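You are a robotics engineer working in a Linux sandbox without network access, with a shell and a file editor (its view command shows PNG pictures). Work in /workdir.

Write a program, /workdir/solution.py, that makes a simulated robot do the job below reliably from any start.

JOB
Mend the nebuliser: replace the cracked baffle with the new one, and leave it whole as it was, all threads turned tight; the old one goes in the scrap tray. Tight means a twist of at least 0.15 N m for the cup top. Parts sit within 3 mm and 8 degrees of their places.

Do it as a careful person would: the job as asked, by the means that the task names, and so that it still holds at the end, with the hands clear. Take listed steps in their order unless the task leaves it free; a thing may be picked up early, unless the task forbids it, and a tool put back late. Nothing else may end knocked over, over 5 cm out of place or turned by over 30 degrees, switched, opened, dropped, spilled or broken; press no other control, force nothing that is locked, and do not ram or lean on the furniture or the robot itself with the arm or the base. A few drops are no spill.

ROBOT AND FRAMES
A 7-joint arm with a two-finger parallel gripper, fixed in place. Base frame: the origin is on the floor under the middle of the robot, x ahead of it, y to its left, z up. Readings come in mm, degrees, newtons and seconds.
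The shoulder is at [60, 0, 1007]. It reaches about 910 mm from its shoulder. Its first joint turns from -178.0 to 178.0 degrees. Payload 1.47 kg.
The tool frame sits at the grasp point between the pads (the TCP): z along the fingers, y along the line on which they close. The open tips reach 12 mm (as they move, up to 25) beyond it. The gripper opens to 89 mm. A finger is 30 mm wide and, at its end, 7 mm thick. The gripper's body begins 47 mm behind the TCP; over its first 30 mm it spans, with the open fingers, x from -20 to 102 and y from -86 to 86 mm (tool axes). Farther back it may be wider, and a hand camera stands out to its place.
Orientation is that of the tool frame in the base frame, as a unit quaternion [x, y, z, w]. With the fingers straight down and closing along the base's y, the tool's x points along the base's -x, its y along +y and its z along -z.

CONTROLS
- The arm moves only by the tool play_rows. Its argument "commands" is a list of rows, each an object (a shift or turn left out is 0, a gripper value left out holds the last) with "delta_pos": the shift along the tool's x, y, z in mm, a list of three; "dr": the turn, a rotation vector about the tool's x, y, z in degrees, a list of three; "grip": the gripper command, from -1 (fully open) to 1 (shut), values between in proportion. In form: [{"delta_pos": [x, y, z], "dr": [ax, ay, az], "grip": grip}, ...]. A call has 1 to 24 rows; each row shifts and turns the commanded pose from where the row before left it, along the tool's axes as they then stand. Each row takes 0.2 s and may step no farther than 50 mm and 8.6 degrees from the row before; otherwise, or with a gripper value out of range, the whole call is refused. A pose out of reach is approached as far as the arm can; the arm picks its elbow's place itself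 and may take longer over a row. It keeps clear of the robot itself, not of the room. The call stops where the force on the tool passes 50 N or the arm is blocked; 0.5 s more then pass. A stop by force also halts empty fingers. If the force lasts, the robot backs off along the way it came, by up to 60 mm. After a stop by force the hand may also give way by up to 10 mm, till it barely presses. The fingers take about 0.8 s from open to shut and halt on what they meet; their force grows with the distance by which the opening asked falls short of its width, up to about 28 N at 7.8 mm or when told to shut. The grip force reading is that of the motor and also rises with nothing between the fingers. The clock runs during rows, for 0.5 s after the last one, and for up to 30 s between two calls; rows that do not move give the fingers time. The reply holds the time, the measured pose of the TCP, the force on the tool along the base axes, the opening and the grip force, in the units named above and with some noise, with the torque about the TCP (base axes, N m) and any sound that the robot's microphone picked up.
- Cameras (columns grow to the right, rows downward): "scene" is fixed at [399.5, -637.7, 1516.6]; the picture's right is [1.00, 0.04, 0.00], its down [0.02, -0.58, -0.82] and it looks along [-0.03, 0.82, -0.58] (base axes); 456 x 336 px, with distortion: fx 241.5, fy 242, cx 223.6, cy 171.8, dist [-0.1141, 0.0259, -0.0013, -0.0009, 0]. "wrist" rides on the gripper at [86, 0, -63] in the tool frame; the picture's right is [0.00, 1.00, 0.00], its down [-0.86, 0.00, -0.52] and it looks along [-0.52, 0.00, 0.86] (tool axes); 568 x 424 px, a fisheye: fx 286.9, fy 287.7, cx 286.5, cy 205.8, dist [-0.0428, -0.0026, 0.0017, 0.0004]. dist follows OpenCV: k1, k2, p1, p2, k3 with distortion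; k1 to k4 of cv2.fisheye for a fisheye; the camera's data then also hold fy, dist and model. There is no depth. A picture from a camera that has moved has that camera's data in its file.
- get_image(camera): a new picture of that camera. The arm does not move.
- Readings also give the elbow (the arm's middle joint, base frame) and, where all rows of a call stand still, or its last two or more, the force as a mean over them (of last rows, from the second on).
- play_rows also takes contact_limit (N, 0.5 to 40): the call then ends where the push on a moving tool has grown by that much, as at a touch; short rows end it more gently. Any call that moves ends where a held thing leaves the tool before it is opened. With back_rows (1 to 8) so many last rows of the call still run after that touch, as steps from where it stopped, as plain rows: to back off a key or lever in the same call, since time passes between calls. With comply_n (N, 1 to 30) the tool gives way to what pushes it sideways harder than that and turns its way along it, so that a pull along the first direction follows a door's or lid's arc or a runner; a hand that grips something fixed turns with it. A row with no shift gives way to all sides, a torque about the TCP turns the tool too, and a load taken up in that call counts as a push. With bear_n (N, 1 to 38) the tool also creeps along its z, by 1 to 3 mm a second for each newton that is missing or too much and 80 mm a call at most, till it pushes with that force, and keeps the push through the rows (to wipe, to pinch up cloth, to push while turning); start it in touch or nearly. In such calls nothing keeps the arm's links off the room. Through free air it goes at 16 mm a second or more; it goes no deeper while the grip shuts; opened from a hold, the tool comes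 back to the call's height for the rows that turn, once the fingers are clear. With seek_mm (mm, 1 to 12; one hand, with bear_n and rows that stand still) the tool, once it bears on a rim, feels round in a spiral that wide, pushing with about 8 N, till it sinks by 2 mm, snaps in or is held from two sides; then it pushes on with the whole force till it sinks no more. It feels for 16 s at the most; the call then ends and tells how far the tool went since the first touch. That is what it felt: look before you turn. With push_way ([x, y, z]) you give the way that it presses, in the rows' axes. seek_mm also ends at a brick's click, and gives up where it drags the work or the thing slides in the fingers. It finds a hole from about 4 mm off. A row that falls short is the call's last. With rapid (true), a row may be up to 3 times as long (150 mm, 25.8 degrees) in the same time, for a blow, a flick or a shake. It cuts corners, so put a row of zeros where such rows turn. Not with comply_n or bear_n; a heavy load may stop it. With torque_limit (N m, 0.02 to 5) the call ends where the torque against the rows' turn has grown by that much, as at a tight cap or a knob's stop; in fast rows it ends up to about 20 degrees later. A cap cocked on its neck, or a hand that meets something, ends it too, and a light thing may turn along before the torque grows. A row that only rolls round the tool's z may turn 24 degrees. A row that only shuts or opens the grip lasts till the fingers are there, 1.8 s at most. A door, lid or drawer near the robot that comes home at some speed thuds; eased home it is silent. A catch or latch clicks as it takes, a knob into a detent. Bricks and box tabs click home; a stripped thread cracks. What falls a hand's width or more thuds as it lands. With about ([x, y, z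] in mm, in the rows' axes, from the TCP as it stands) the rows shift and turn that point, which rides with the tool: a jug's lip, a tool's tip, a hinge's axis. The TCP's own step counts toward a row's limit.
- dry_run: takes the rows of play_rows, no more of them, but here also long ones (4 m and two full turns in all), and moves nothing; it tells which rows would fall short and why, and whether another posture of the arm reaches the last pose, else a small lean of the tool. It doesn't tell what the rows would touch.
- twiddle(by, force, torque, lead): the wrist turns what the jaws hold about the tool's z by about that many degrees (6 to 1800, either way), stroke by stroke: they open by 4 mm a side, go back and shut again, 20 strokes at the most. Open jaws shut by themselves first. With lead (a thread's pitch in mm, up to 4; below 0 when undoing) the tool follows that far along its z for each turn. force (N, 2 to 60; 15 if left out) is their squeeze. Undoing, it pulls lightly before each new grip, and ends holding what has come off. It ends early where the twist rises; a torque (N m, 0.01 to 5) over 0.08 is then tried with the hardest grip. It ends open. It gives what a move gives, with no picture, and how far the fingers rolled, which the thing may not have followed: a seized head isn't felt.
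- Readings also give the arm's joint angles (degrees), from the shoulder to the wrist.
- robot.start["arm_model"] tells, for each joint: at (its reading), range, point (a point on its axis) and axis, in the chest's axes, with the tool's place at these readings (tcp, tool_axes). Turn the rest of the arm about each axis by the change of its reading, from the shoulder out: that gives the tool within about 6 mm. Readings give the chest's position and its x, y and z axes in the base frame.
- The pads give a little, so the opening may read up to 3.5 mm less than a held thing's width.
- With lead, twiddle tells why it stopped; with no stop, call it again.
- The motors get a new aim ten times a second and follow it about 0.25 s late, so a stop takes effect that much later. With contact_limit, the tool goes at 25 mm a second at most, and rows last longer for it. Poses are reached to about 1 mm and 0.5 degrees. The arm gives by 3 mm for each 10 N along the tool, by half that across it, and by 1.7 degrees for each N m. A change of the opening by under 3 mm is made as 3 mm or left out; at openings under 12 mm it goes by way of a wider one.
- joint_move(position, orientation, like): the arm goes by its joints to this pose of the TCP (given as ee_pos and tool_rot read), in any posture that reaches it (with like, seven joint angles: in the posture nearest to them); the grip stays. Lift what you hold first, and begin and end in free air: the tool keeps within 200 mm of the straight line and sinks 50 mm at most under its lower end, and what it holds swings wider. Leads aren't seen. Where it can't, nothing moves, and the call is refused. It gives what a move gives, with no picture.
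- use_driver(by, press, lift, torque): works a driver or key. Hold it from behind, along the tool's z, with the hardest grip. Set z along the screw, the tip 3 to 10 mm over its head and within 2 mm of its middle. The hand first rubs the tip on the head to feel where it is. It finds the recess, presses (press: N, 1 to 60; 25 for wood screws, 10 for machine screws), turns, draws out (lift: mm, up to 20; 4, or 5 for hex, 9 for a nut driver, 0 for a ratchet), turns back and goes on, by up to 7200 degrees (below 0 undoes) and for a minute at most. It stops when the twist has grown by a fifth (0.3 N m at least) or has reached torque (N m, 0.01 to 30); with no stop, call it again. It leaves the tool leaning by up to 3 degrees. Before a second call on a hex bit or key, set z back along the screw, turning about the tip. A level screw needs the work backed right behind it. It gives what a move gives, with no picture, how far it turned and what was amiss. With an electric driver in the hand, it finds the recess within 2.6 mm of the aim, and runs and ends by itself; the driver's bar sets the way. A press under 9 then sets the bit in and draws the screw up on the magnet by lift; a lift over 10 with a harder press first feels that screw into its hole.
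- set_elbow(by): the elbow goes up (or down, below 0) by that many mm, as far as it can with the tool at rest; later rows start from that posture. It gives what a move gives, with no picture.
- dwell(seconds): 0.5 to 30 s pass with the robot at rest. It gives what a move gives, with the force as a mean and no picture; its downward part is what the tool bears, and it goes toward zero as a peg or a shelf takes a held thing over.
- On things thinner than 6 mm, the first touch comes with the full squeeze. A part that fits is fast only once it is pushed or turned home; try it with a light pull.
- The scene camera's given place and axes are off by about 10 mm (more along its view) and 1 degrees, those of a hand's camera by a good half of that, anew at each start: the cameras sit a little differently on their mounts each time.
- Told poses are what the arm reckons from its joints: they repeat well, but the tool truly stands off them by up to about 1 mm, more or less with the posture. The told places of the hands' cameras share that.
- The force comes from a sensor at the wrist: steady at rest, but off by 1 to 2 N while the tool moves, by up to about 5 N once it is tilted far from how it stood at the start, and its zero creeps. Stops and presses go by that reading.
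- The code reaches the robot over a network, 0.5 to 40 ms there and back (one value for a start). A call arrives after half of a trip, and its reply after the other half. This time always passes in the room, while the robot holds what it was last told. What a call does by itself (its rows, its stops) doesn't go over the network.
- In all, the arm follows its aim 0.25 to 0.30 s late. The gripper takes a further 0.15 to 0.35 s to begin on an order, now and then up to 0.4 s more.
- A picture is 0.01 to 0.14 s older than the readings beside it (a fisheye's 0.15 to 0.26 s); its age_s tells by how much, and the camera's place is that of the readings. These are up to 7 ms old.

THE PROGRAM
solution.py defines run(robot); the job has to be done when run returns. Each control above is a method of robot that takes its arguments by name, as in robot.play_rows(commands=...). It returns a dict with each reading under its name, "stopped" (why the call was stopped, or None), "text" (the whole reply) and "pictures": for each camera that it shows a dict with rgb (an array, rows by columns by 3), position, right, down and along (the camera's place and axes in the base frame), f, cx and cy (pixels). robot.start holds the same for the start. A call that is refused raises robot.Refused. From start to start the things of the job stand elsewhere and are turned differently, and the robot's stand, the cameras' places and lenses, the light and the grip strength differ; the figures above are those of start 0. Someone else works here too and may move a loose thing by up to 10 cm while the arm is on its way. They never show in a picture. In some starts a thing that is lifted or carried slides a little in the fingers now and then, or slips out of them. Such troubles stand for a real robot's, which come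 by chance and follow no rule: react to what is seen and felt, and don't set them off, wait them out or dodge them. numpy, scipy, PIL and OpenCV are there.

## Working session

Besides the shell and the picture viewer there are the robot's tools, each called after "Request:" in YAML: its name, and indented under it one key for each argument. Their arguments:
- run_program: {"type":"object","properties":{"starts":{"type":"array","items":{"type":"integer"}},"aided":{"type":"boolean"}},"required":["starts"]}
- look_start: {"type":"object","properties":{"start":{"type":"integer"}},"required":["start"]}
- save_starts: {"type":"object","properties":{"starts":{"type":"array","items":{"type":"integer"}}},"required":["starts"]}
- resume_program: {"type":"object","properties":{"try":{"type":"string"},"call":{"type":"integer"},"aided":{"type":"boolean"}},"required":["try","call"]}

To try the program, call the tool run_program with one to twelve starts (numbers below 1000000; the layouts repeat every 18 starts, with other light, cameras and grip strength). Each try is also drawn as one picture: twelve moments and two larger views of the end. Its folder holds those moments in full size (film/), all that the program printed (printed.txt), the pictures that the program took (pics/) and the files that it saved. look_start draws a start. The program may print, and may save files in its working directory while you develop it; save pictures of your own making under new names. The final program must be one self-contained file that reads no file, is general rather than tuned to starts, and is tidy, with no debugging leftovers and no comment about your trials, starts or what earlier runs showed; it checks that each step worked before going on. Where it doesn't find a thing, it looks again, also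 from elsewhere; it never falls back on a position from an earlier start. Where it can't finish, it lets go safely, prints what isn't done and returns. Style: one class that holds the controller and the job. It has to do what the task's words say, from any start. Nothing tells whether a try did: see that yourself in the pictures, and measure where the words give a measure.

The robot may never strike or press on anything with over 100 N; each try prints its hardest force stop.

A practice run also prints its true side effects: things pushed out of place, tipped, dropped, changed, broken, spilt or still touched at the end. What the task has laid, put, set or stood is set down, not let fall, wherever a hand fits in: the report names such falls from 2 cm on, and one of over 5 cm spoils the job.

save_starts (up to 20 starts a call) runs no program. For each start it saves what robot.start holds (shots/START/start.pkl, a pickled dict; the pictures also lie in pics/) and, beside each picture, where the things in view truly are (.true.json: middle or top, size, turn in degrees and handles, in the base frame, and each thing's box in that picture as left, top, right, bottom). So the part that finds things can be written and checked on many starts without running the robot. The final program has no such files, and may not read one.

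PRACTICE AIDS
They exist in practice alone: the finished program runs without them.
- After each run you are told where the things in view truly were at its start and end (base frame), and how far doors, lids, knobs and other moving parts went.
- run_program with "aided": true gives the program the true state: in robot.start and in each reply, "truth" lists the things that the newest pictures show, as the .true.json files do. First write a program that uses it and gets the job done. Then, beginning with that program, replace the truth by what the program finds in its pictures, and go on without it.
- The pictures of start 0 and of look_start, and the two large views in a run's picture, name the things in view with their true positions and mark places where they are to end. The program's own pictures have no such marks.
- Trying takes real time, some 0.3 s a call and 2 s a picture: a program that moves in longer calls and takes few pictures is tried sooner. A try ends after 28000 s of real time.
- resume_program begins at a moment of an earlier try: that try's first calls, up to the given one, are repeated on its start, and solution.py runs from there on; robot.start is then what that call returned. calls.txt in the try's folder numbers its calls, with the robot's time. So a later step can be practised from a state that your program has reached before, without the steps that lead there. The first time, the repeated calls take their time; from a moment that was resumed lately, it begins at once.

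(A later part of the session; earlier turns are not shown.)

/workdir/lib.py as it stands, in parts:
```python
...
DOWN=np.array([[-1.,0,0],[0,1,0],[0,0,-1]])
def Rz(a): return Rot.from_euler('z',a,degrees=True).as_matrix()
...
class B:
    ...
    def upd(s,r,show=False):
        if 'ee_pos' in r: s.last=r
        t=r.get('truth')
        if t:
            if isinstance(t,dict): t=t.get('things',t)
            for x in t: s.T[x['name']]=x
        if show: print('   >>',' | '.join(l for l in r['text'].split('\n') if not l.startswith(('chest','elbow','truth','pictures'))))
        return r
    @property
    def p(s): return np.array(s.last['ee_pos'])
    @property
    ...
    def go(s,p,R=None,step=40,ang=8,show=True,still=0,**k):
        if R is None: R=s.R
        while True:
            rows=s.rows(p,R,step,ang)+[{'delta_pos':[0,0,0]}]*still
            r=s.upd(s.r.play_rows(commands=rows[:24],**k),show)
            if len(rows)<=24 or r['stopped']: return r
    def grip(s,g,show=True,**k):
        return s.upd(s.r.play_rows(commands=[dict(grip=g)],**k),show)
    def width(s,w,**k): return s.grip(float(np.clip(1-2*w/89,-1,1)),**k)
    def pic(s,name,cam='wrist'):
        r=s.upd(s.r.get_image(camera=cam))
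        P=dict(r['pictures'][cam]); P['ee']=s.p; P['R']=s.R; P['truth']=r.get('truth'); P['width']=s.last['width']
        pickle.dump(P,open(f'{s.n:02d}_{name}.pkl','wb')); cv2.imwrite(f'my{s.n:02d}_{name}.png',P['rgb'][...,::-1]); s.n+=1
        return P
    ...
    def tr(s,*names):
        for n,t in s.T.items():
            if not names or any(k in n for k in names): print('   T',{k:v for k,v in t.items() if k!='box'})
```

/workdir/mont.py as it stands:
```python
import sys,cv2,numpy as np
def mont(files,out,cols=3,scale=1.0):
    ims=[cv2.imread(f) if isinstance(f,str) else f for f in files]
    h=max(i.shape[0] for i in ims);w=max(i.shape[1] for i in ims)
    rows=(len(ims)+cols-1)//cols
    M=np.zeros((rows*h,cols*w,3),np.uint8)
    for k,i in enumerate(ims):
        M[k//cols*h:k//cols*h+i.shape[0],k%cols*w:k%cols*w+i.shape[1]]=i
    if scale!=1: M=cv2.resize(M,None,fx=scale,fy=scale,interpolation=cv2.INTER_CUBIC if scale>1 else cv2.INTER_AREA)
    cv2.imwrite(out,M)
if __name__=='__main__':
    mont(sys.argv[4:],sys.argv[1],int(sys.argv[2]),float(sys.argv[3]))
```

```bash
cd /workdir; ls runs/003_start0 runs/003_start0/*/; sed -n 2,30p runs/003_start0/printed.txt | cut -c1-400; head -5 runs/003_start0/calls.txt; python3 mont.py pics/a.png 2 1.6 $(find runs/003_start0 -name 'my0[0-2]*.png' | sort);  python3 mont.py pics/b.png 3 1.1 $(find runs/003_start0 -name 'my0[3-9]*.png' | sort)
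```

```text
runs/003_start0:
00_board.pkl
01_board.pkl
02_board.pkl
03_neb.pkl
04_neb.pkl
05_neb.pkl
06_neb.pkl
07_nb.pkl
08_nb.pkl
calls.txt
film
film.png
my00_board.png
my01_board.png
my02_board.png
my03_neb.png
my04_neb.png
my05_neb.png
my06_neb.png
my07_nb.png
my08_nb.png
pics
printed.txt
solution.py

runs/003_start0/film/:
00_0s.png
01_0s.png
02_6s.png
03_6s.png
04_6s.png
05_13s.png
06_13s.png
07_21s.png
08_21s.png
09_21s.png
10_23s.png
11_23s.png

runs/003_start0/pics/:
000_scene.json
000_scene.png
000_wrist.json
000_wrist.png
003_wrist.json
003_wrist.png
006_wrist.json
006_wrist.png
008_wrist.json
008_wrist.png
010_wrist.json
010_wrist.png
013_wrist.json
013_wrist.png
015_wrist.json
015_wrist.png
017_wrist.json
017_wrist.png
020_wrist.json
020_wrist.png
022_wrist.json
022_wrist.png
   >> time: 0.8 | ee_pos: [386.5, -62.0, 1144.9] | tool_rot: [0.0, 1.0, 0.0, 0.0] | ft_force: [-0.2, 0.0, -0.2] | ft_torque: [0.01, -0.03, -0.01] | width: 88.7 | grip_force: 0.0 | joint angles: [-34.7, -27.5, 16.7, 112.3, 7.6, 94.2, 160.8] | joints allow a turn about the tool's z of: [80.0, -360.0]
dict_keys(['stopped', 'text', 'time', 'ee_pos', 'tool_rot', 'ft_force', 'ft_torque', 'width', 'grip_force', 'joint angles', 'elbow', "joints allow a turn about the tool's z of", 'chest position', 'chest axes', 'truth', 'pictures']) dict_keys([])
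time: 0.8
ee_pos: [386.5, -62.0, 1144.9]
tool_rot: [0.0, 1.0, 0.0, 0.0]
ft_force: [-0.2, 0.0, -0.2]
ft_torque: [0.01, -0.03, -0.01]
width: 88.7
grip_force: 0.0
joint angles: [-34.7, -27.5, 16.7, 112.3, 7.6, 94.2, 160.8]
elbow: [-6.0, 63.9, 1290.1]
joints allow a turn about the tool's z of: [80.0, -360.0]
chest position: [-0.0, -0.1, 1007.1]
chest axes: [[1.0, 0.0, 0.0], [0.0, 1.0, 0.0], [0.0, 0.0, 1.0]]
   >> time: 4.6 | ee_pos: [738.4, 19.5, 1049.8] | tool_rot: [0.001, 0.979, 0.0, 0.206] | ft_force: [0.3, -0.1, -0.2] | ft_torque: [0.02, 0.04, 0.0] | width: 88.7 | grip_force: 0.0 | joint angles: [-135.8, -34.4, 120.5, 81.2, 36.9, 58.1, 162.1] | joints allow a turn about the tool's z of: [20.0, -350.0]
   >> time: 6.1 | ee_pos: [820.1, 109.5, 1010.6] | tool_rot: [0.001, 0.979, 0.0, 0.206] | ft_force: [-0.1, -0.3, 0.0] | ft_torque: [0.04, 0.0, 0.02] | width: 88.7 | grip_force: 0.1 | joint angles: [-149.8, -56.3, 127.4, 46.4, 43.5, 67.3, 174.8] | joints allow a turn about the tool's z of: [0.0, -360.0]
   >> time: 8.3 | ee_pos: [822.0, -38.3, 1013.0] | tool_rot: [-0.002, 0.979, 0.0, 0.206] | ft_force: [-0.2, -0.4, 0.4] | ft_torque: [0.05, -0.01, 0.02] | width: 88.7 | grip_force: 0.0 | joint angles: [-161.2, -53.3, 130.0, 50.5, 45.5, 66.3, 160.6] | joints allow a turn about the tool's z of: [10.0, -340.0]
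   >> time: 10.9 | ee_pos: [591.1, -66.0, 991.9] | tool_rot: [-0.002, 1.0, -0.001, 0.002] | ft_force: [-0.3, -0.1, 0.2] | ft_torque: [0.02, -0.04, 0.0] | width: 88.7 | grip_force: 0.0 | joint angles: [-131.6, -23.6, 113.7, 97.8, 22.4, 73.3, 157.2] | joints allow a turn about the tool's z of: [40.0, -340.0]
   >> time: 12.7 | ee_pos: [546.5, -65.4, 937.6] | tool_rot: [0.001, 0.943, 0.001, 0.332] | ft_force: [-0.1, 0.1, -0.2] | ft_torque: [-0.02, -0.03, -0.01] | width: 88.7 | grip_force: 0.0 | joint angles: [-52.8, -12.3, 50.5, 144.4, 66.1, 10.1, 118.1] | joints allow a turn about the tool's z of: [60.0, -360.0]
   >> time: 14.9 | ee_pos: [583.2, -126.8, 938.2] | tool_rot: [-0.469, 0.818, 0.165, 0.288] | ft_force: [-0.2, 0.2, 0.5] | ft_torque: [-0.07, 0.0, -0.03] | width: 88.7 | grip_force: 0.0 | joint angles: [-57.0, 15.6, 32.5, 112.1, 37.0, 57.2, 73.3] | joints allow a turn about the tool's z of: [100.0, -310.0]
   >> time: 16.7 | ee_pos: [596.0, -104.7, 1018.2] | tool_rot: [-0.502, 0.865, 0.004, 0.006] | ft_force: [-0.2, 0.0, 0.2] | ft_torque: [0.0, -0.03, 0.0] | width: 88.7 | grip_force: 0.0 | joint angles: [-36.8, 14.9, 29.4, 91.9, -6.7, 74.8, 113.3] | joints allow a turn about the tool's z of: [60.0, -320.0]
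   >> time: 21.4 | ee_pos: [694.2, 165.2, 1027.7] | tool_rot: [0.0, 1.0, -0.002, -0.001] | ft_force: [-0.3, 0.5, -0.2] | ft_torque: [-0.05, -0.03, -0.01] | width: 88.7 | grip_force: 0.1 | joint angles: [37.0, 68.0, -101.9, 38.2, 84.7, 114.4, 175.3] | joints allow a turn about the tool's z of: [0.0, -350.0]
   >> time: 23.1 | ee_pos: [689.5, 165.2, 839.1] | tool_rot: [0.001, 1.0, -0.001, 0.0] | ft_force: [0.0, 0.2, 0.0] | ft_torque: [-0.02, 0.01, 0.0] | width: 88.7 | grip_force: 0.1 | joint angles: [54.8, 86.8, -98.6, 71.1, 89.7, 99.2, 163.5] | joints allow a turn about the tool's z of: [10.0, -340.0]
   T {'name': 'loan nebuliser', 'centre': [608.0, -31.0, 797.0], 'size': [180.0, 130.0, 114.0], 'yaw': -73.0, 'tilt': 0, 'foot_top_z': [740.0, 854.0]}
   T {'name': 'new baffle', 'centre': [686.0, 165.0, 764.0], 'size': [24.0, 24.0, 40.0], 'yaw': -97.0, 'tilt': 0, 'foot_top_z': [744.0, 784.0]}
   T {'name': 'cup top', 'centre': [619.0, -65.0, 868.0], 'size': [45.0, 45.0, 46.0], 'yaw': -73.0, 'tilt': 0, 'foot_top_z': [845.0, 891.0]}
   T {'name': 'mouthpiece', 'centre': [607.0, -68.0, 898.0], 'size': [27.0, 51.0, 39.0], 'yaw': -73.0, 'tilt': 0, 'foot_top_z': [879.0, 918.0]}
   T {'name': 'scrap tray inside', 'top': [738.0, -240.0, 744.0], 'size': [124.0, 94.0], 'yaw': -107.0}
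   T {'name': 'nebuliser leaflet', 'centre': [988.0, 40.0, 873.0], 'size': [420.0, 193.0, 265.0], 'yaw': -86.0, 'tilt': 0, 'foot_top_z': [740.0, 1005.0]}
1 0.8 s play_rows
2 4.6 s play_rows
3 4.6 s get_image
4 6.1 s play_rows
5 6.2 s get_image
```

View /workdir/pics/a.png

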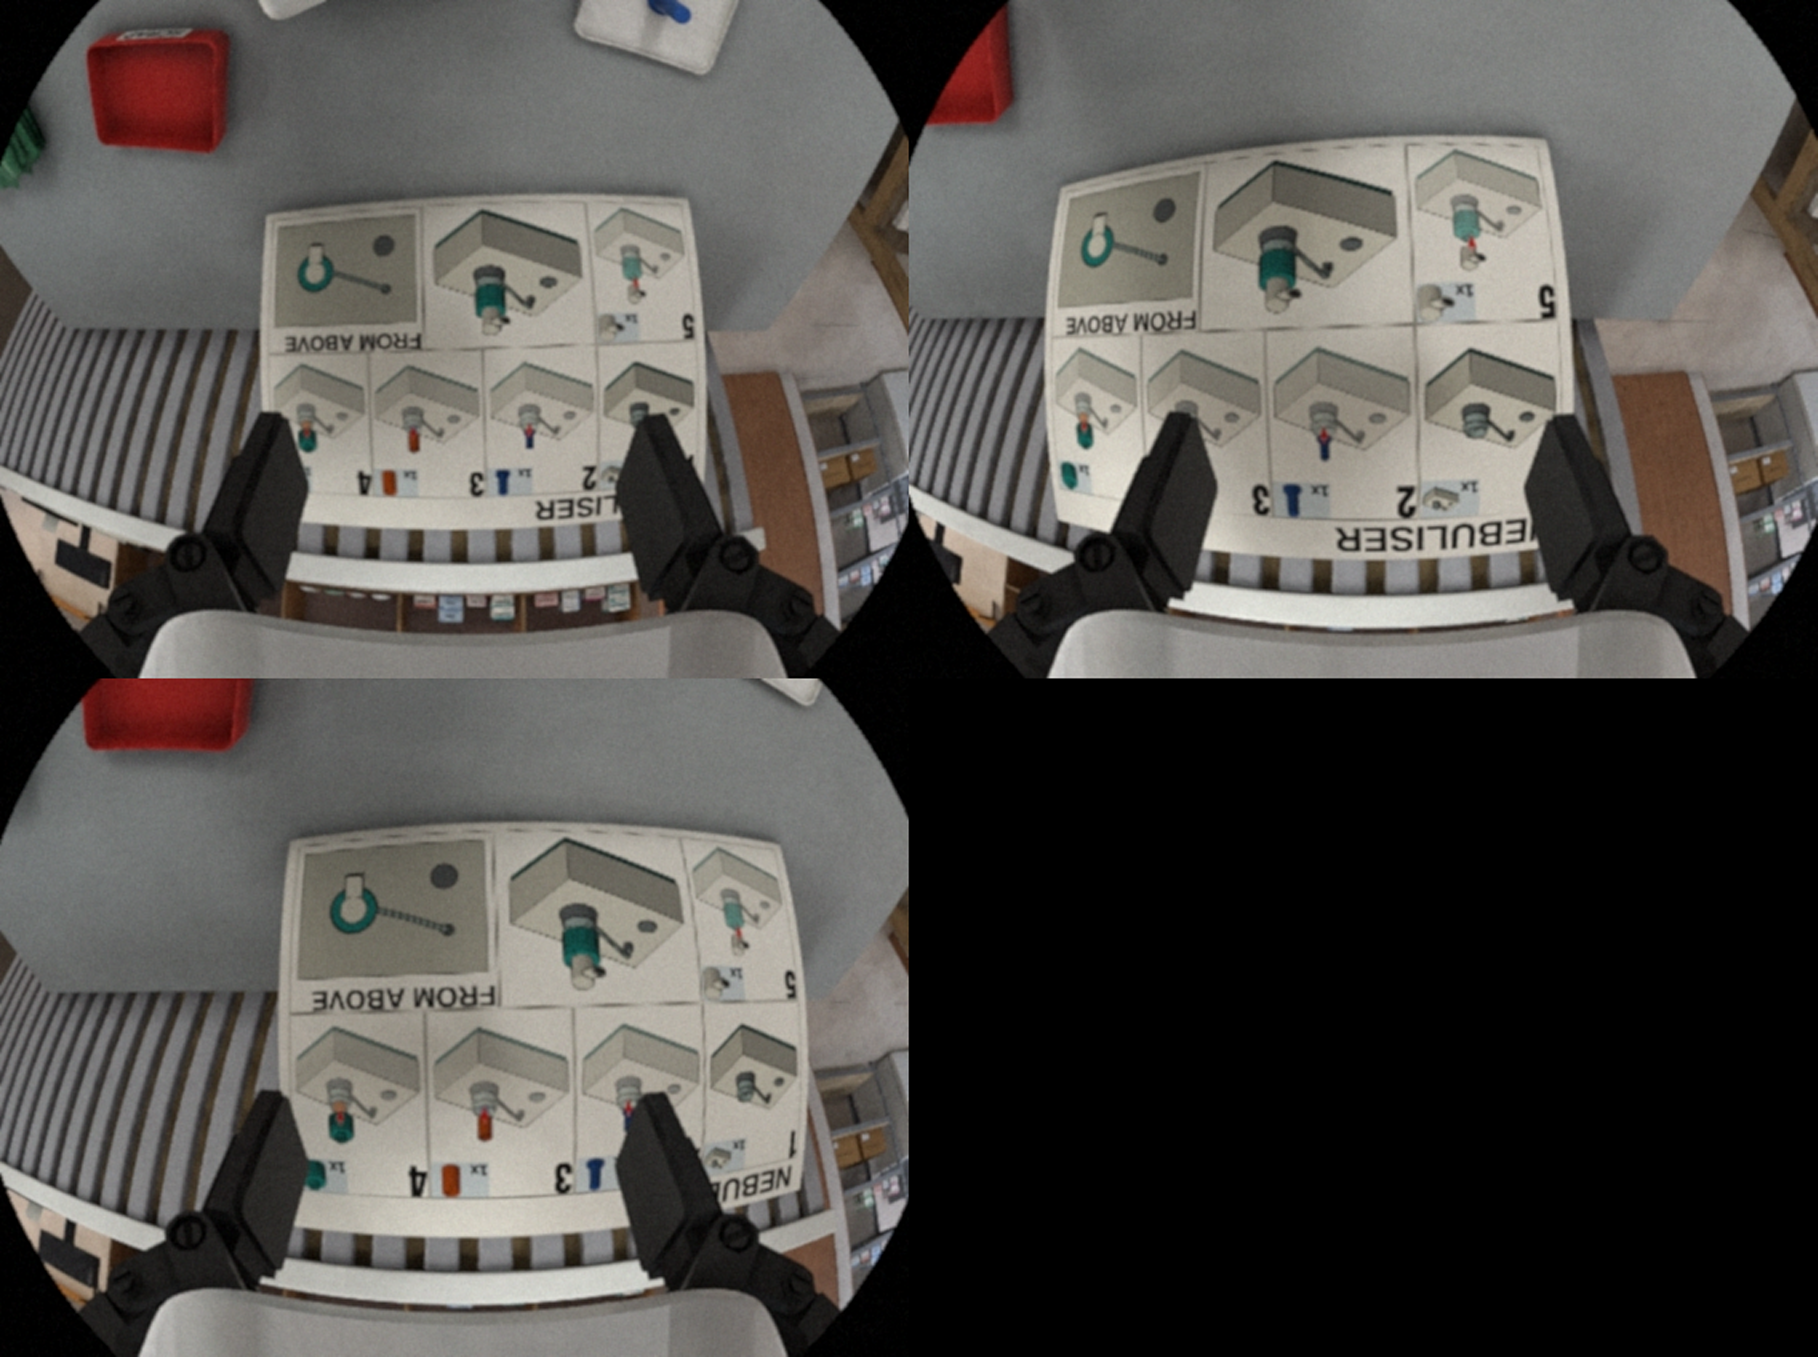

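View /workdir/pics/b.png

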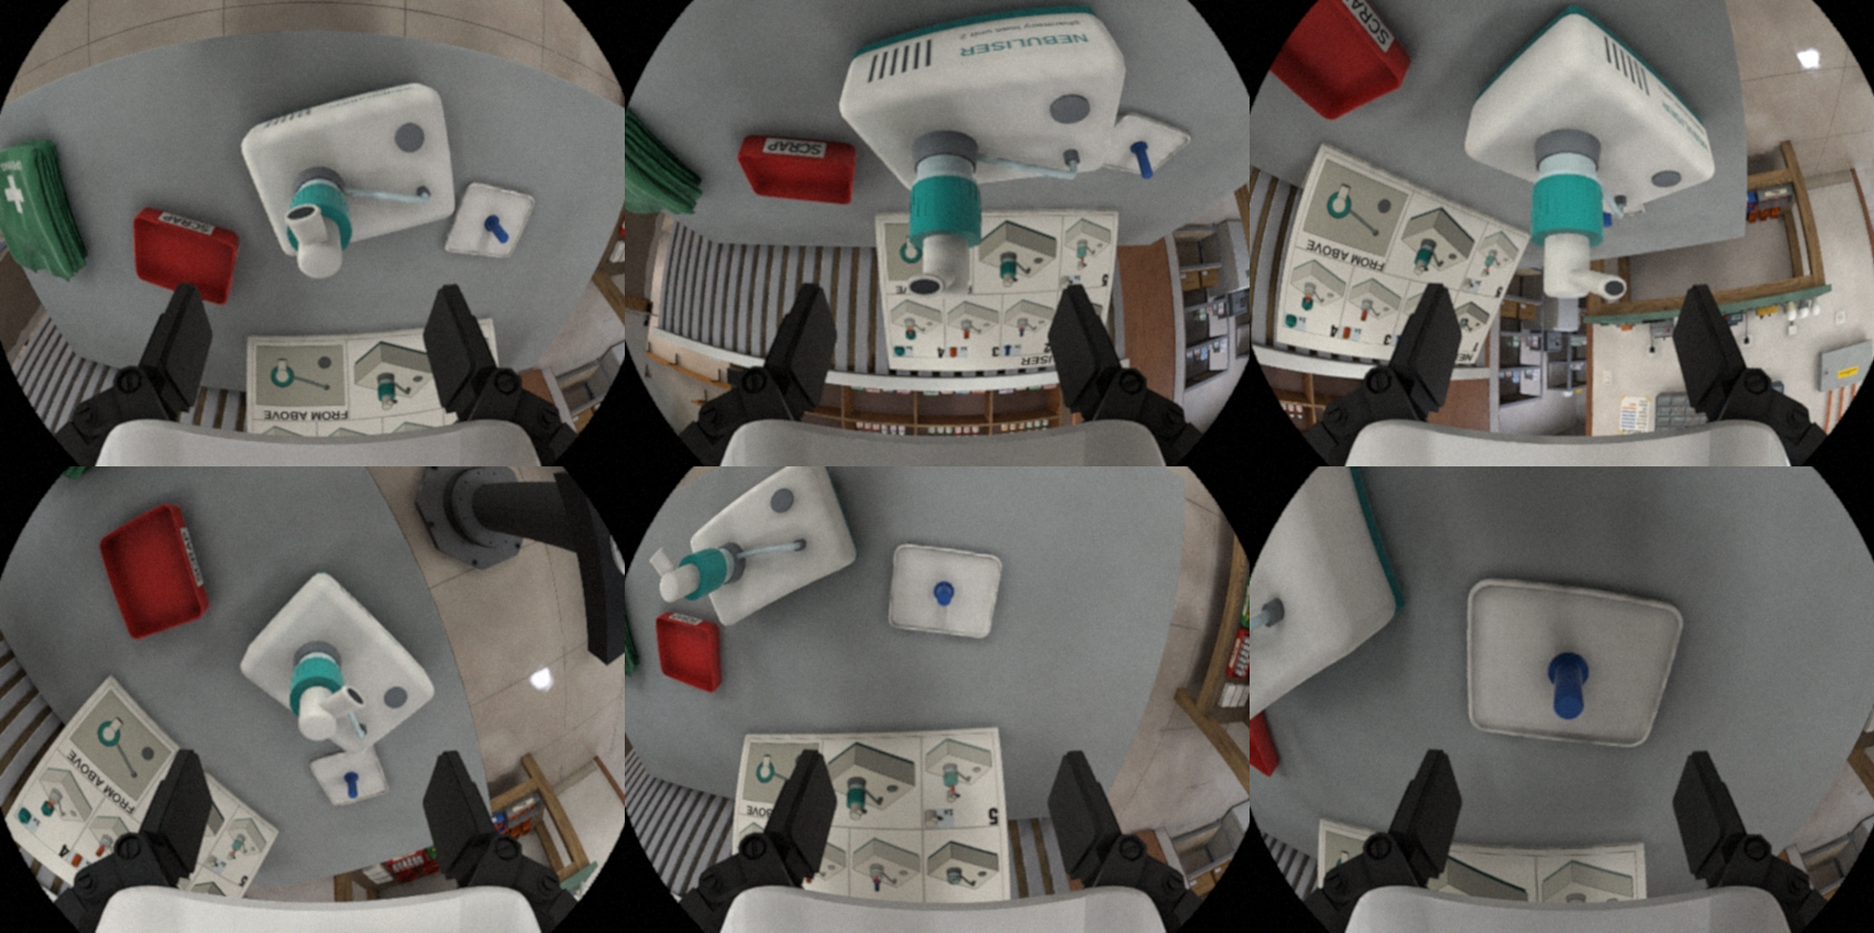

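```bash
cd /workdir; cat > vz.py <<'E'
import numpy as np, cv2, pickle
from mont import mont
def proj(P,X):
    X=np.atleast_2d(np.asarray(X,float)); d=X-P['position']
    x,y,z=d@P['right'],d@P['down'],d@P['along']
    k=P['dist']
    if P['model']=='fisheye':
        r=np.hypot(x,y)+1e-9; t=np.arctan2(r,z); t2=t*t
        td=t*(1+t2*(k[0]+t2*(k[1]+t2*(k[2]+t2*k[3]))))
        return np.stack([P['cx']+P['f']*td*x/r,P['cy']+P['fy']*td*y/r],-1)
    a,b=x/z,y/z; r2=a*a+b*b; g=1+k[0]*r2+k[1]*r2*r2+k[4]*r2**3
    return np.stack([P['cx']+P['f']*(a*g+2*k[2]*a*b+k[3]*(r2+2*a*a)),P['cy']+P['fy']*(b*g+k[2]*(r2+2*b*b)+2*k[3]*a*b)],-1)
def zoom(P,c,half=60,n=600,grid=True,vertical=True):
    # view on vertical plane through c facing the camera
    c=np.array(c,float); d=c-P['position']
    r=np.cross(d,[0,0,1.]); r/=np.linalg.norm(r)
    u=np.array([0,0,1.]) if vertical else np.cross(r,d)/np.linalg.norm(d)
    s=np.linspace(-half,half,n)
    X=c+s[None,:,None]*r-s[:,None,None]*u
    uv=proj(P,X.reshape(-1,3)).reshape(n,n,2).astype(np.float32)
    im=cv2.remap(np.ascontiguousarray(P['rgb'][...,::-1]),uv[...,0],uv[...,1],cv2.INTER_CUBIC)
    if grid:
        for z in range(int((c[2]-half)//10+1)*10,int(c[2]+half),10):
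            y=int(round((c[2]+half-z)/(2*half)*(n-1))); cv2.line(im,(0,y),(20,y),(0,255,255),1); cv2.line(im,(n//2-3,y),(n//2+3,y),(0,0,255),1); cv2.putText(im,str(z),(22,y+4),0,.4,(0,255,255))
        for x in range(-int(half//10)*10,int(half)+1,10):
            y=int(round((x+half)/(2*half)*(n-1))); cv2.line(im,(y,0),(y,12),(0,255,255),1)
    return im
def load(f): return pickle.load(open(f,'rb'))
E
python3 - <<'E'
from vz import *
d='runs/003_start0/'
mont([zoom(load(d+'04_neb.pkl'),[619,-65,865],70),zoom(load(d+'05_neb.pkl'),[619,-65,865],70),zoom(load(d+'08_nb.pkl'),[686,165,764],40,vertical=False)],'pics/a.png',3)
E
```

```text
(no output)
```

View /workdir/pics/a.png

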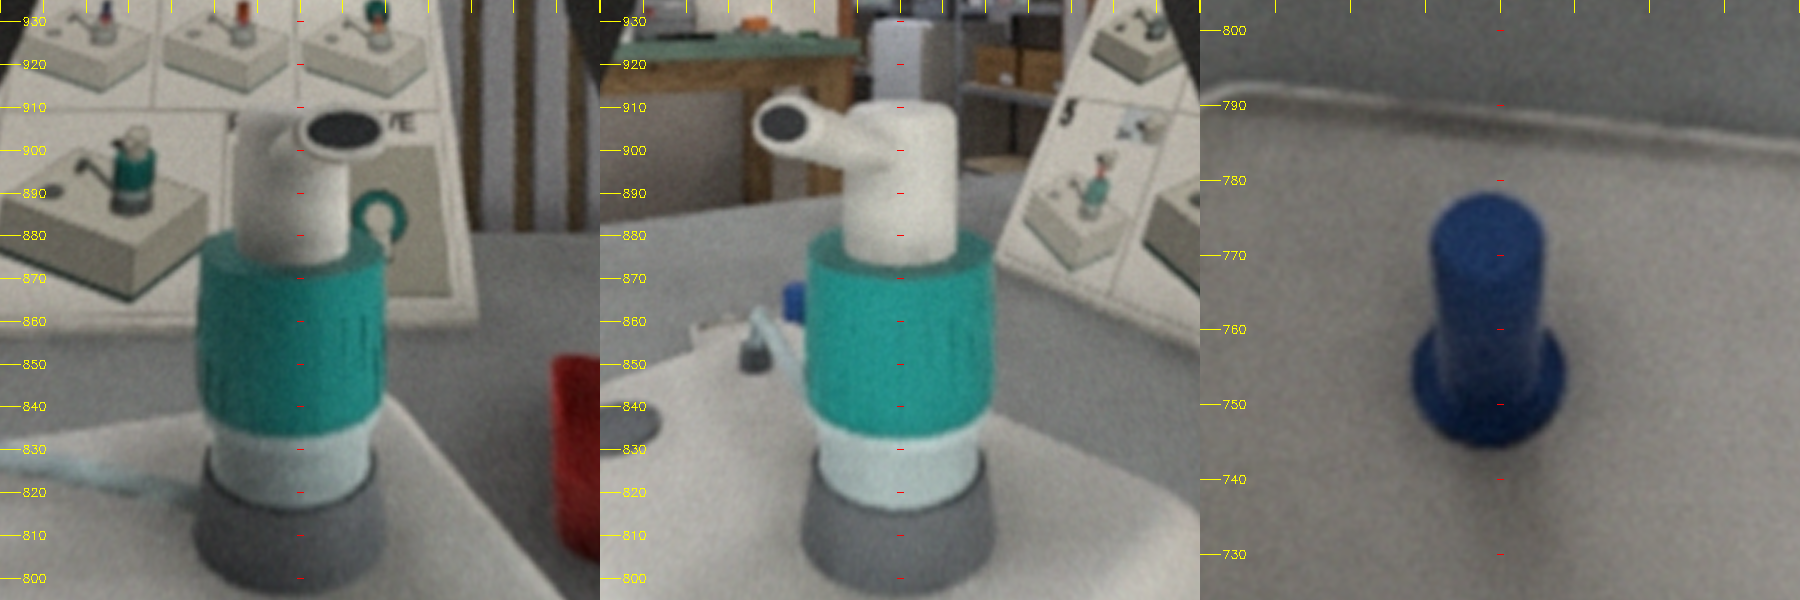

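```bash
cd /workdir; python3 - <<'E'
s=open('lib.py').read()
s=s.replace("""if show: print('   >>',' | '.join(l for l in r['text'].split('\\n') if not l.startswith(('chest','elbow','truth','pictures'))))""",
"""if show:
            R=s.R; yaw=np.degrees(np.arctan2(-R[1,0],-R[0,0]))
            print(f"  t{r['time']:.0f} p{r['ee_pos']} yaw {yaw:.1f} lean {np.degrees(R[:2,2]).round(1)} F{r['ft_force']} T{r['ft_torque']} w{r['width']} g{r['grip_force']} j7 {r['joint angles'][6]}",' | '.join(l for l in r['text'].split('\\n') if not l.startswith(('chest','elbow','truth','pictures','time:','ee_pos','tool_rot','ft_force:','ft_torque:','width','grip_force','joint'))))""")
s=s.replace("""print('   T',{k:v for k,v in t.items() if k!='box'})""","""print('   T',*[v for k,v in t.items() if k!='box'])""")
open('lib.py','w').write(s)
E
cat > e2.py <<'E'
def run(robot):
    b=B(robot)
    c=np.array(b.T['cup top']['centre']); yaw=b.T['cup top']['yaw']
    b.go([450,-60,1100],Rz(100)@DOWN)
    R=Rz(yaw+270)@DOWN
    b.go([c[0],c[1],1000],R); print(b.last['joint angles'],b.last['elbow'])
    for i in range(3): b.upd(robot.play_rows(commands=[{'delta_pos':[0,0,0]}]*2),True)
    b.go([c[0],c[1],1000],R)
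    b.pic('above')
    b.go([c[0],c[1],950],R);b.pic('above')
    b.width(50)
    b.go([c[0],c[1],909],R,contact_limit=5)
    b.go([c[0],c[1],909],R)
    b.pic('pre')
    b.grip(1); b.pic('gripped')
    for i in range(10):
        b.upd(robot.play_rows(commands=[{'delta_pos':[0,0,-2]}]),True)
    b.go([c[0],c[1],960],R); b.pic('lifted'); b.tr('mouth','loan','cup')
    b.go([c[0]-100,c[1]-150,960],R);  b.pic('away')
    b.go([c[0]-100,c[1]-150,785],R)
    b.go([c[0]-100,c[1]-150,760],R,step=2,contact_limit=3); b.pic('down'); b.tr('mouth')
    b.width(60); b.pic('down'); b.tr('mouth')
    b.go([c[0]-100,c[1]-150,960],R)
    b.go([c[0],c[1],930],R); b.pic('top'); b.tr('mouth','loan','cup')
E
cat lib.py e2.py > solution.py
```

```text
(no output)
```

Request:
run_program:
  starts: [0]
  aided: true

```text
start 0: the program ran to its end; ended at 36 s after 37 calls; force stops 0; side effects: none; picture: runs/004_start0/film.png
truly, at the start (base frame, mm): loan nebuliser middle [608.0, -31.0, 797.0], turned -73.0 degrees; new baffle middle [686.0, 165.0, 764.0], turned -97.0 degrees; cup top middle [619.0, -65.0, 868.0], turned -73.0 degrees; mouthpiece middle [607.0, -68.0, 898.0], turned -73.0 degrees; scrap tray inside top [738.0, -240.0, 744.0], turned -107.0 degrees
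truly, at the end (base frame, mm): loan nebuliser middle [609.0, -37.0, 797.0], turned -73.0 degrees; new baffle middle [686.0, 165.0, 764.0], turned -97.0 degrees; cup top middle [620.0, -70.0, 868.0], turned -73.0 degrees; mouthpiece middle [507.0, -220.0, 759.0], turned -73.0 degrees; scrap tray inside top [738.0, -240.0, 744.0], turned -107.0 degrees; scrap tray middle [738.0, -240.0, 755.0], turned -107.0 degrees; white spares tray middle [686.0, 165.0, 744.0], turned -97.0 degrees; nebuliser leaflet middle [988.0, 40.0, 873.0], turned -86.0 degrees
20 p[619.5, -65.2, 913.7] yaw -163.0 lean [-0.   0.1] F[-0.5, 1.4, -11.5] T[0.01, -0.04, -0.03] w26.9 g28.1 j7 -21.6 
  t21 p[618.7, -65.4, 917.1] yaw -163.1 lean [-0.1  0.1] F[-2.4, -2.9, -4.5] T[-0.55, 0.02, 0.01] w26.9 g28.2 j7 -21.6 
  t22 p[619.5, -66.0, 922.0] yaw -163.1 lean [0.1 0. ] F[0.0, 0.0, -0.2] T[0.01, 0.01, 0.0] w26.9 g27.7 j7 -21.7 heard: pop
  t22 p[619.3, -66.1, 923.8] yaw -163.1 lean [-0.   0.1] F[0.2, -0.1, -0.2] T[0.02, 0.04, 0.0] w26.9 g27.9 j7 -21.7 
  t23 p[620.1, -65.9, 926.1] yaw -163.1 lean [-0.   0.1] F[0.1, 0.0, -0.1] T[0.0, 0.02, 0.0] w26.9 g28.5 j7 -21.7 
  t24 p[619.6, -65.8, 927.7] yaw -163.1 lean [-0.   0.1] F[-0.1, 0.1, -0.3] T[-0.01, -0.03, -0.01] w26.9 g27.8 j7 -21.7 
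  t24 p[619.5, -65.9, 929.9] yaw -163.1 lean [-0.   0.1] F[-0.6, 0.0, -0.3] T[0.0, -0.09, -0.01] w26.9 g28.0 j7 -21.7 
  t25 p[618.5, -64.5, 959.8] yaw -163.1 lean [-0.   0.1] F[-0.3, 0.1, 0.3] T[-0.02, -0.04, 0.0] w26.9 g27.9 j7 -21.8 
   T loan nebuliser [609.0, -37.0, 797.0] [180.0, 130.0, 114.0] -73.0 0 [740.0, 854.0]
   T cup top [620.0, -70.0, 868.0] [45.0, 45.0, 46.0] -73.0 0 [845.0, 891.0]
   T mouthpiece [606.0, -69.0, 949.0] [27.0, 51.0, 39.0] -73.0 0 [929.0, 968.0]
  t27 p[519.5, -215.2, 960.4] yaw -163.0 lean [-0.   0.1] F[-0.3, 0.6, -0.3] T[-0.08, -0.06, -0.01] w26.9 g27.3 j7 -42.1 
  t29 p[519.3, -215.4, 785.8] yaw -163.1 lean [ 0.3 -0.3] F[-0.2, 0.3, 0.0] T[-0.06, -0.04, -0.01] w26.9 g28.0 j7 -41.9 
  t31 p[519.1, -215.6, 770.6] yaw -163.1 lean [ 0.2 -0.3] F[-0.1, 0.0, 0.4] T[-0.01, -0.02, 0.0] w26.9 g27.5 j7 -41.9 stopped in row 9: the force on the tool changed by as much as was asked; the commanded pose now lies on the row's line, as far along as the tool got
   T mouthpiece [507.0, -220.0, 760.0] [27.0, 51.0, 39.0] -73.0 0 [740.0, 779.0]
  t32 p[519.1, -215.5, 770.6] yaw -163.1 lean [ 0.2 -0.3] F[-0.1, 0.0, 0.0] T[0.0, -0.01, -0.01] w59.8 g0.1 j7 -41.9 mean force: [-0.04, -0.07, 0.13]
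   T mouthpiece [507.0, -220.0, 759.0] [27.0, 51.0, 39.0] -73.0 0 [740.0, 779.0]
  t34 p[519.3, -215.8, 960.5] yaw -163.0 lean [-0.1  0.2] F[-0.3, 0.2, -0.4] T[-0.03, -0.04, -0.01] w59.8 g0.0 j7 -42.2 
  t36 p[619.1, -65.6, 930.0] yaw -162.9 lean [-0.2  0.1] F[0.0, -0.4, 0.2] T[0.04, 0.0, -0.01] w59.8 g0.0 j7 -22.3 
   T loan nebuliser [609.0, -37.0, 797.0] [180.0, 130.0, 114.0] -73.0 0 [740.0, 854.0]
   T cup top [620.0, -70.0, 868.0] [45.0, 45.0, 46.0] -73.0 0 [845.0, 891.0]
   T mouthpiece [507.0, -220.0, 759.0] [27.0, 51.0, 39.0] -73.0 0 [740.0, 779.0]
```

```bash
cd /workdir; d=$(ls -d runs/* | tail -1); head -22 $d/printed.txt; tail -1 $d/calls.txt; python3 mont.py pics/a.png 3 1 $d/my*.png
```

```text
  t3 p[450.5, -60.1, 1100.5] yaw 100.1 lean [-0.2  0.1] F[-0.5, 0.3, 0.3] T[-0.05, -0.08, 0.0] w88.7 g0.1 j7 69.3 
  t6 p[619.4, -64.9, 1001.2] yaw -163.3 lean [0.3 0. ] F[-0.5, -0.1, 0.1] T[0.01, -0.07, -0.01] w88.7 g0.0 j7 -21.7 
[-13.6, 17.1, 8.3, 89.7, -2.6, 73.0, -21.7] [194.2, -25.1, 1272.0]
  t7 p[619.2, -65.0, 1000.3] yaw -163.3 lean [0.2 0. ] F[-0.5, 0.0, 0.1] T[-0.01, -0.07, 0.01] w88.7 g0.1 j7 -21.7 mean force: [-0.41, 0.16, -0.03]
  t8 p[619.2, -65.0, 1000.3] yaw -163.3 lean [0.2 0. ] F[-0.4, 0.0, 0.0] T[0.0, -0.06, 0.0] w88.7 g0.1 j7 -21.7 mean force: [-0.43, 0.14, -0.02]
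  t9 p[619.2, -65.0, 1000.3] yaw -163.3 lean [0.2 0. ] F[-0.6, 0.3, 0.0] T[-0.04, -0.08, 0.01] w88.7 g0.1 j7 -21.7 mean force: [-0.44, 0.13, -0.02]
  t10 p[619.2, -64.9, 1000.3] yaw -162.8 lean [ 0.2 -0.1] F[-0.1, 0.1, -0.1] T[-0.01, -0.01, 0.0] w88.7 g0.1 j7 -22.2 
  t11 p[618.5, -65.6, 950.7] yaw -162.9 lean [-0.2 -0. ] F[0.2, 0.1, 0.3] T[-0.02, 0.05, 0.0] w88.7 g0.1 j7 -22.0 
  t12 p[618.3, -65.4, 950.5] yaw -163.0 lean [-0.2 -0. ] F[0.0, 0.5, 0.1] T[-0.08, 0.0, 0.0] w50.0 g0.1 j7 -21.7 mean force: [0.01, 0.39, 0.05]
  t15 p[618.5, -64.4, 908.3] yaw -163.0 lean [0.1 0. ] F[-0.8, -0.2, 0.2] T[0.03, -0.1, 0.01] w50.0 g0.1 j7 -21.4 
  t16 p[619.7, -65.7, 909.6] yaw -163.1 lean [0.2 0. ] F[-0.1, 0.3, 0.0] T[-0.04, 0.0, -0.01] w50.0 g0.0 j7 -21.5 
  t17 p[619.3, -64.3, 909.4] yaw -163.0 lean [0.1 0.1] F[-1.4, 2.4, 0.3] T[0.02, 0.02, 0.01] w26.9 g28.1 j7 -21.6 mean force: [-0.91, 1.25, 0.27]
  t18 p[619.2, -64.4, 909.4] yaw -163.0 lean [0.2 0.1] F[0.8, 2.5, -4.1] T[0.03, -0.08, 0.02] w26.9 g28.1 j7 -21.6 
  t18 p[619.0, -64.5, 909.4] yaw -163.1 lean [0.1 0.1] F[2.0, 2.0, -7.1] T[0.05, -0.12, -0.03] w26.9 g28.0 j7 -21.5 
  t19 p[618.7, -65.7, 909.9] yaw -163.0 lean [-0.2  0.1] F[-0.4, 1.1, -11.3] T[0.03, 0.03, 0.03] w26.9 g28.2 j7 -21.6 
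  t20 p[619.5, -65.2, 913.7] yaw -163.0 lean [-0.   0.1] F[-0.5, 1.4, -11.5] T[0.01, -0.04, -0.03] w26.9 g28.1 j7 -21.6 
  t21 p[618.7, -65.4, 917.1] yaw -163.1 lean [-0.1  0.1] F[-2.4, -2.9, -4.5] T[-0.55, 0.02, 0.01] w26.9 g28.2 j7 -21.6 
  t22 p[619.5, -66.0, 922.0] yaw -163.1 lean [0.1 0. ] F[0.0, 0.0, -0.2] T[0.01, 0.01, 0.0] w26.9 g27.7 j7 -21.7 heard: pop
  t22 p[619.3, -66.1, 923.8] yaw -163.1 lean [-0.   0.1] F[0.2, -0.1, -0.2] T[0.02, 0.04, 0.0] w26.9 g27.9 j7 -21.7 
  t23 p[620.1, -65.9, 926.1] yaw -163.1 lean [-0.   0.1] F[0.1, 0.0, -0.1] T[0.0, 0.02, 0.0] w26.9 g28.5 j7 -21.7 
  t24 p[619.6, -65.8, 927.7] yaw -163.1 lean [-0.   0.1] F[-0.1, 0.1, -0.3] T[-0.01, -0.03, -0.01] w26.9 g27.8 j7 -21.7 
  t24 p[619.5, -65.9, 929.9] yaw -163.1 lean [-0.   0.1] F[-0.6, 0.0, -0.3] T[0.0, -0.09, -0.01] w26.9 g28.0 j7 -21.7 
37 35.6 s get_image
```

View /workdir/pics/a.png

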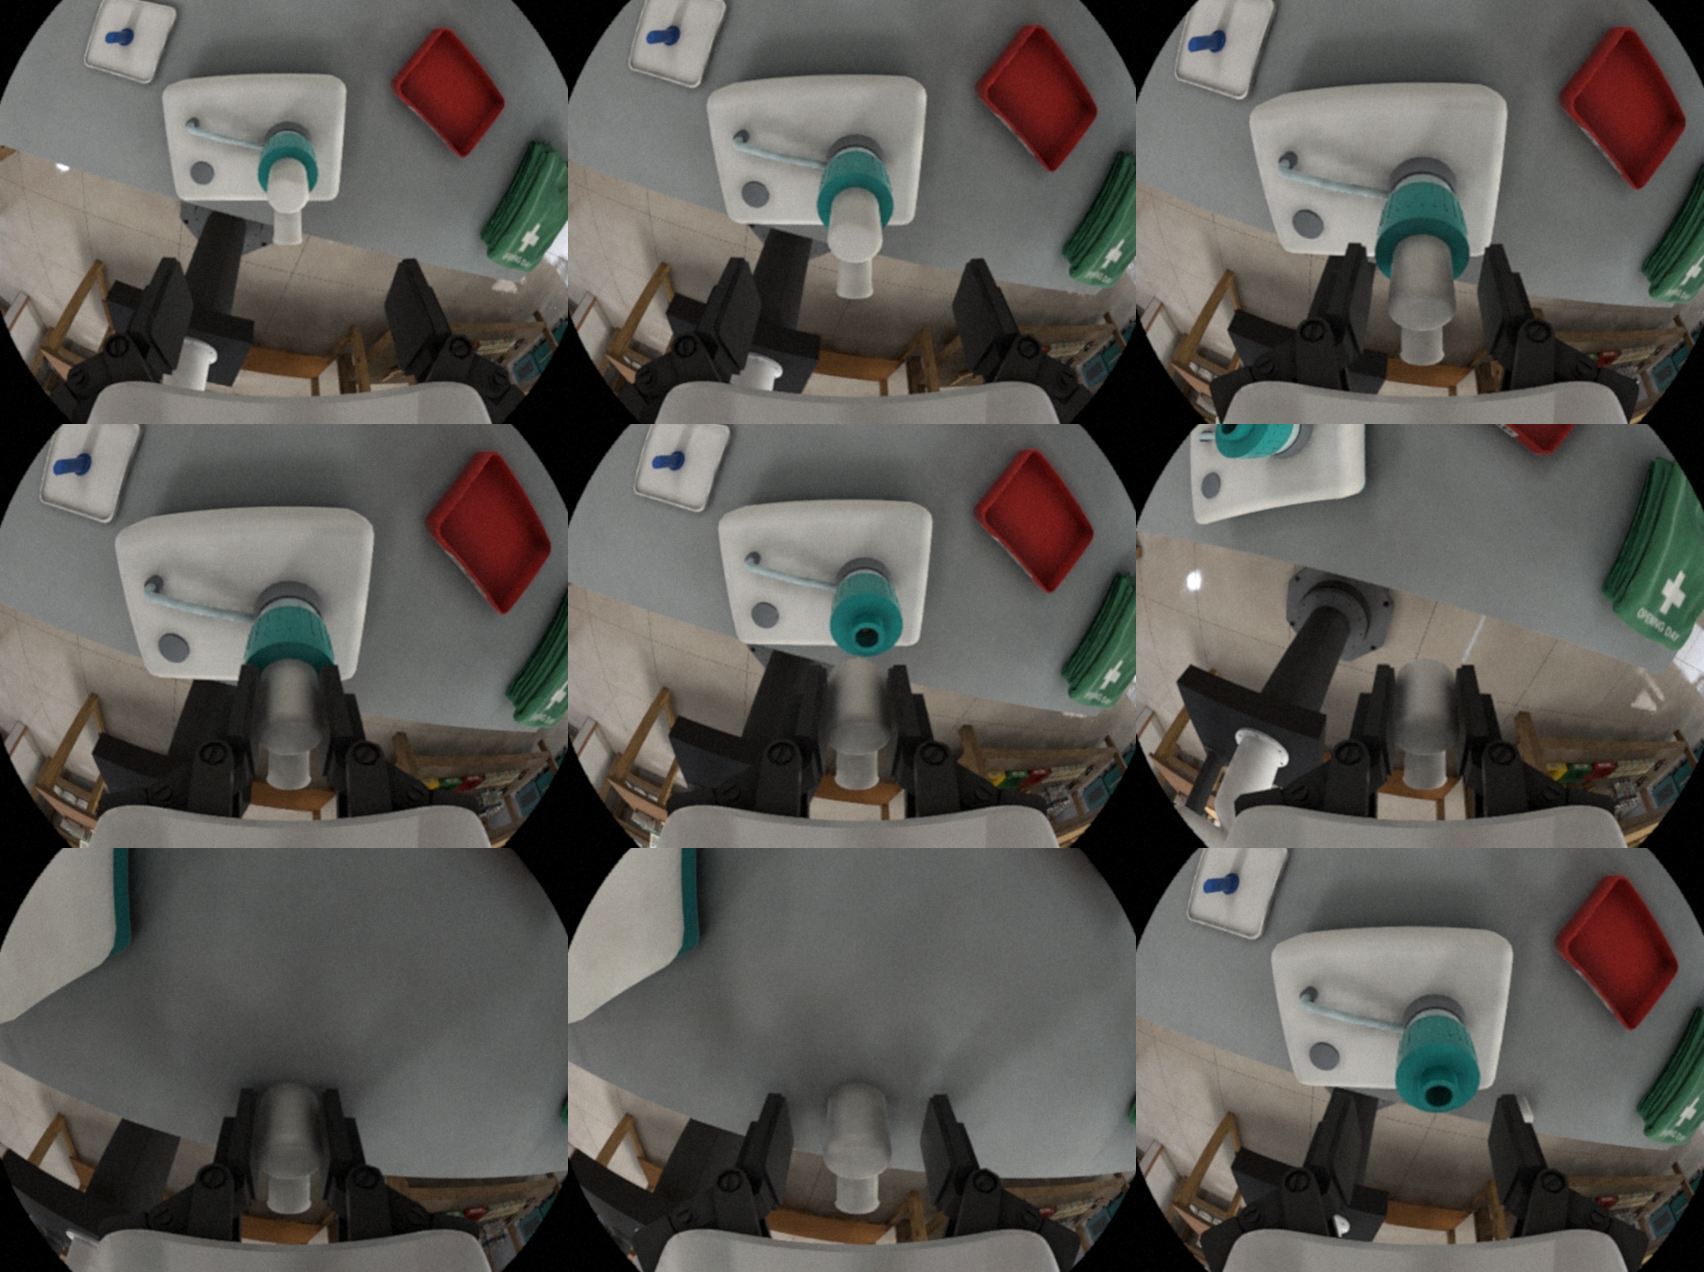

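```bash
cd /workdir; cat > e3.py <<'E'
def run(robot):
    b=B(robot); b.pic('s')
    c=np.array(b.T['cup top']['centre']); yaw=b.T['cup top']['yaw']
    R=Rz(40)@DOWN
    b.go([c[0],c[1],930],R); b.width(65)
    b.go([c[0],c[1],875],R,step=10); b.go([c[0],c[1],875],R)
    b.grip(1); b.pic('gripped')
    for i in range(6):
        b.upd(robot.play_rows(commands=[{'dr':[0,0,-2]}]),True)
    for i in range(14):
        b.upd(robot.play_rows(commands=[{'dr':[0,0,-10],'delta_pos':[0,0,-3/36]}]*2),True)
        if i%3==0: b.pic('t'); b.tr('cup','loan')
    for i in range(3):
        b.upd(robot.play_rows(commands=[{'delta_pos':[0,0,-1]}]),True)
    b.pic('t'); b.tr('cup','loan')
E
cat lib.py e3.py > solution.py
```

```text
(no output)
```

Request:
resume_program:
  try: "004_start0"
  call: 37
  aided: true

```text
start 0: the program ran to its end; ended at 67 s after 36 calls; force stops 0; side effects: nb top is still touched; picture: runs/005_start0/film.png
truly, at the start (base frame, mm): loan nebuliser middle [608.0, -31.0, 797.0], turned -73.0 degrees; new baffle middle [686.0, 165.0, 764.0], turned -97.0 degrees; cup top middle [619.0, -65.0, 868.0], turned -73.0 degrees; mouthpiece middle [607.0, -68.0, 898.0], turned -73.0 degrees; scrap tray inside top [738.0, -240.0, 744.0], turned -107.0 degrees
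truly, at the end (base frame, mm): loan nebuliser middle [609.0, -37.0, 797.0], turned -73.0 degrees; new baffle middle [686.0, 165.0, 764.0], turned -97.0 degrees; cup top middle [620.0, -70.0, 870.0], turned -141.0 degrees; mouthpiece middle [507.0, -220.0, 759.0], turned -73.0 degrees; scrap tray inside top [738.0, -240.0, 744.0], turned -107.0 degrees; scrap tray middle [738.0, -240.0, 755.0], turned -107.0 degrees; white spares tray middle [686.0, 165.0, 744.0], turned -97.0 degrees; nebuliser leaflet middle [988.0, 40.0, 873.0], turned -86.0 degrees
5 g27.1 j7 59.9 
  t54 p[619.2, -69.4, 877.2] yaw 132.1 lean [-0.1  0. ] F[-4.9, 2.9, 3.6] T[0.15, -0.08, -0.03] w44.5 g27.5 j7 40.4 
   T loan nebuliser [609.0, -37.0, 797.0] [180.0, 130.0, 114.0] -73.0 0 [740.0, 854.0]
   T cup top [620.0, -70.0, 869.0] [45.0, 45.0, 46.0] 19.0 0 [846.0, 892.0]
  t56 p[619.0, -69.6, 877.4] yaw 151.9 lean [-0.1  0.1] F[-4.7, 2.3, 3.9] T[0.0, -0.13, -0.04] w44.5 g27.6 j7 21.5 
  t56 p[618.9, -69.8, 877.6] yaw 171.9 lean [-0.1  0. ] F[-3.7, 2.2, 3.5] T[0.13, -0.03, -0.02] w44.5 g27.2 j7 2.6 
  t58 p[618.9, -70.1, 877.8] yaw -168.0 lean [-0.1  0.1] F[-2.8, 0.8, 2.2] T[0.0, -0.02, -0.01] w44.5 g26.9 j7 -16.0 
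   T loan nebuliser [609.0, -37.0, 797.0] [180.0, 130.0, 114.0] -73.0 0 [740.0, 854.0]
   T cup top [620.0, -70.0, 869.0] [45.0, 45.0, 46.0] 79.0 0 [846.0, 892.0]
  t58 p[619.2, -70.4, 877.9] yaw -148.0 lean [-0.1  0.1] F[-3.4, 1.8, 3.4] T[-0.06, 0.04, -0.04] w44.5 g27.3 j7 -35.1 
  t60 p[619.4, -70.6, 878.1] yaw -128.0 lean [-0.1 -0.1] F[-3.4, 0.1, 3.1] T[-0.03, -0.03, -0.04] w44.5 g27.1 j7 -53.9 
  t60 p[619.6, -70.7, 878.3] yaw -108.1 lean [-0.1 -0.1] F[-3.3, 0.8, 3.0] T[-0.05, -0.04, -0.03] w44.5 g27.6 j7 -72.9 
   T loan nebuliser [609.0, -37.0, 797.0] [180.0, 130.0, 114.0] -73.0 0 [740.0, 854.0]
   T cup top [620.0, -70.0, 870.0] [45.0, 45.0, 46.0] 139.0 0 [847.0, 893.0]
  t61 p[620.1, -70.9, 878.7] yaw -88.2 lean [-0.1 -0.1] F[-3.3, 0.4, 3.0] T[0.05, -0.06, -0.04] w44.5 g27.5 j7 -91.7 
  t62 p[620.3, -70.8, 878.9] yaw -68.1 lean [ 0.1 -0.1] F[-0.9, -0.5, 2.6] T[-0.02, -0.04, -0.04] w44.5 g27.9 j7 -110.7 
  t63 p[620.5, -70.6, 879.1] yaw -48.2 lean [ 0.2 -0.2] F[-0.3, -1.2, 2.5] T[-0.01, -0.03, -0.02] w44.5 g27.2 j7 -129.4 
   T loan nebuliser [609.0, -37.0, 797.0] [180.0, 130.0, 114.0] -73.0 0 [740.0, 854.0]
   T cup top [620.0, -70.0, 870.0] [45.0, 45.0, 46.0] -161.0 0 [847.0, 893.0]
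  t64 p[620.5, -70.4, 878.8] yaw -27.9 lean [ 0.2 -0.2] F[-1.0, -0.2, 2.6] T[0.0, -0.06, -0.03] w44.5 g27.0 j7 -148.5 
  t65 p[620.5, -70.4, 878.9] yaw -27.9 lean [ 0.2 -0.2] F[0.0, -0.1, 0.5] T[-0.04, -0.07, 0.01] w44.5 g27.1 j7 -148.5 
  t66 p[620.5, -70.4, 878.9] yaw -28.0 lean [ 0.1 -0.1] F[0.4, -0.1, -2.0] T[-0.01, -0.11, 0.03] w44.5 g27.4 j7 -148.5 
  t67 p[620.5, -70.4, 878.9] yaw -28.0 lean [ 0.1 -0.1] F[0.8, 0.2, -4.8] T[-0.05, -0.12, 0.03] w44.5 g27.0 j7 -148.5 
   T loan nebuliser [609.0, -37.0, 797.0] [180.0, 130.0, 114.0] -73.0 0 [740.0, 854.0]
   T cup top [620.0, -70.0, 870.0] [45.0, 45.0, 46.0] -141.0 0 [847.0, 893.0]
```

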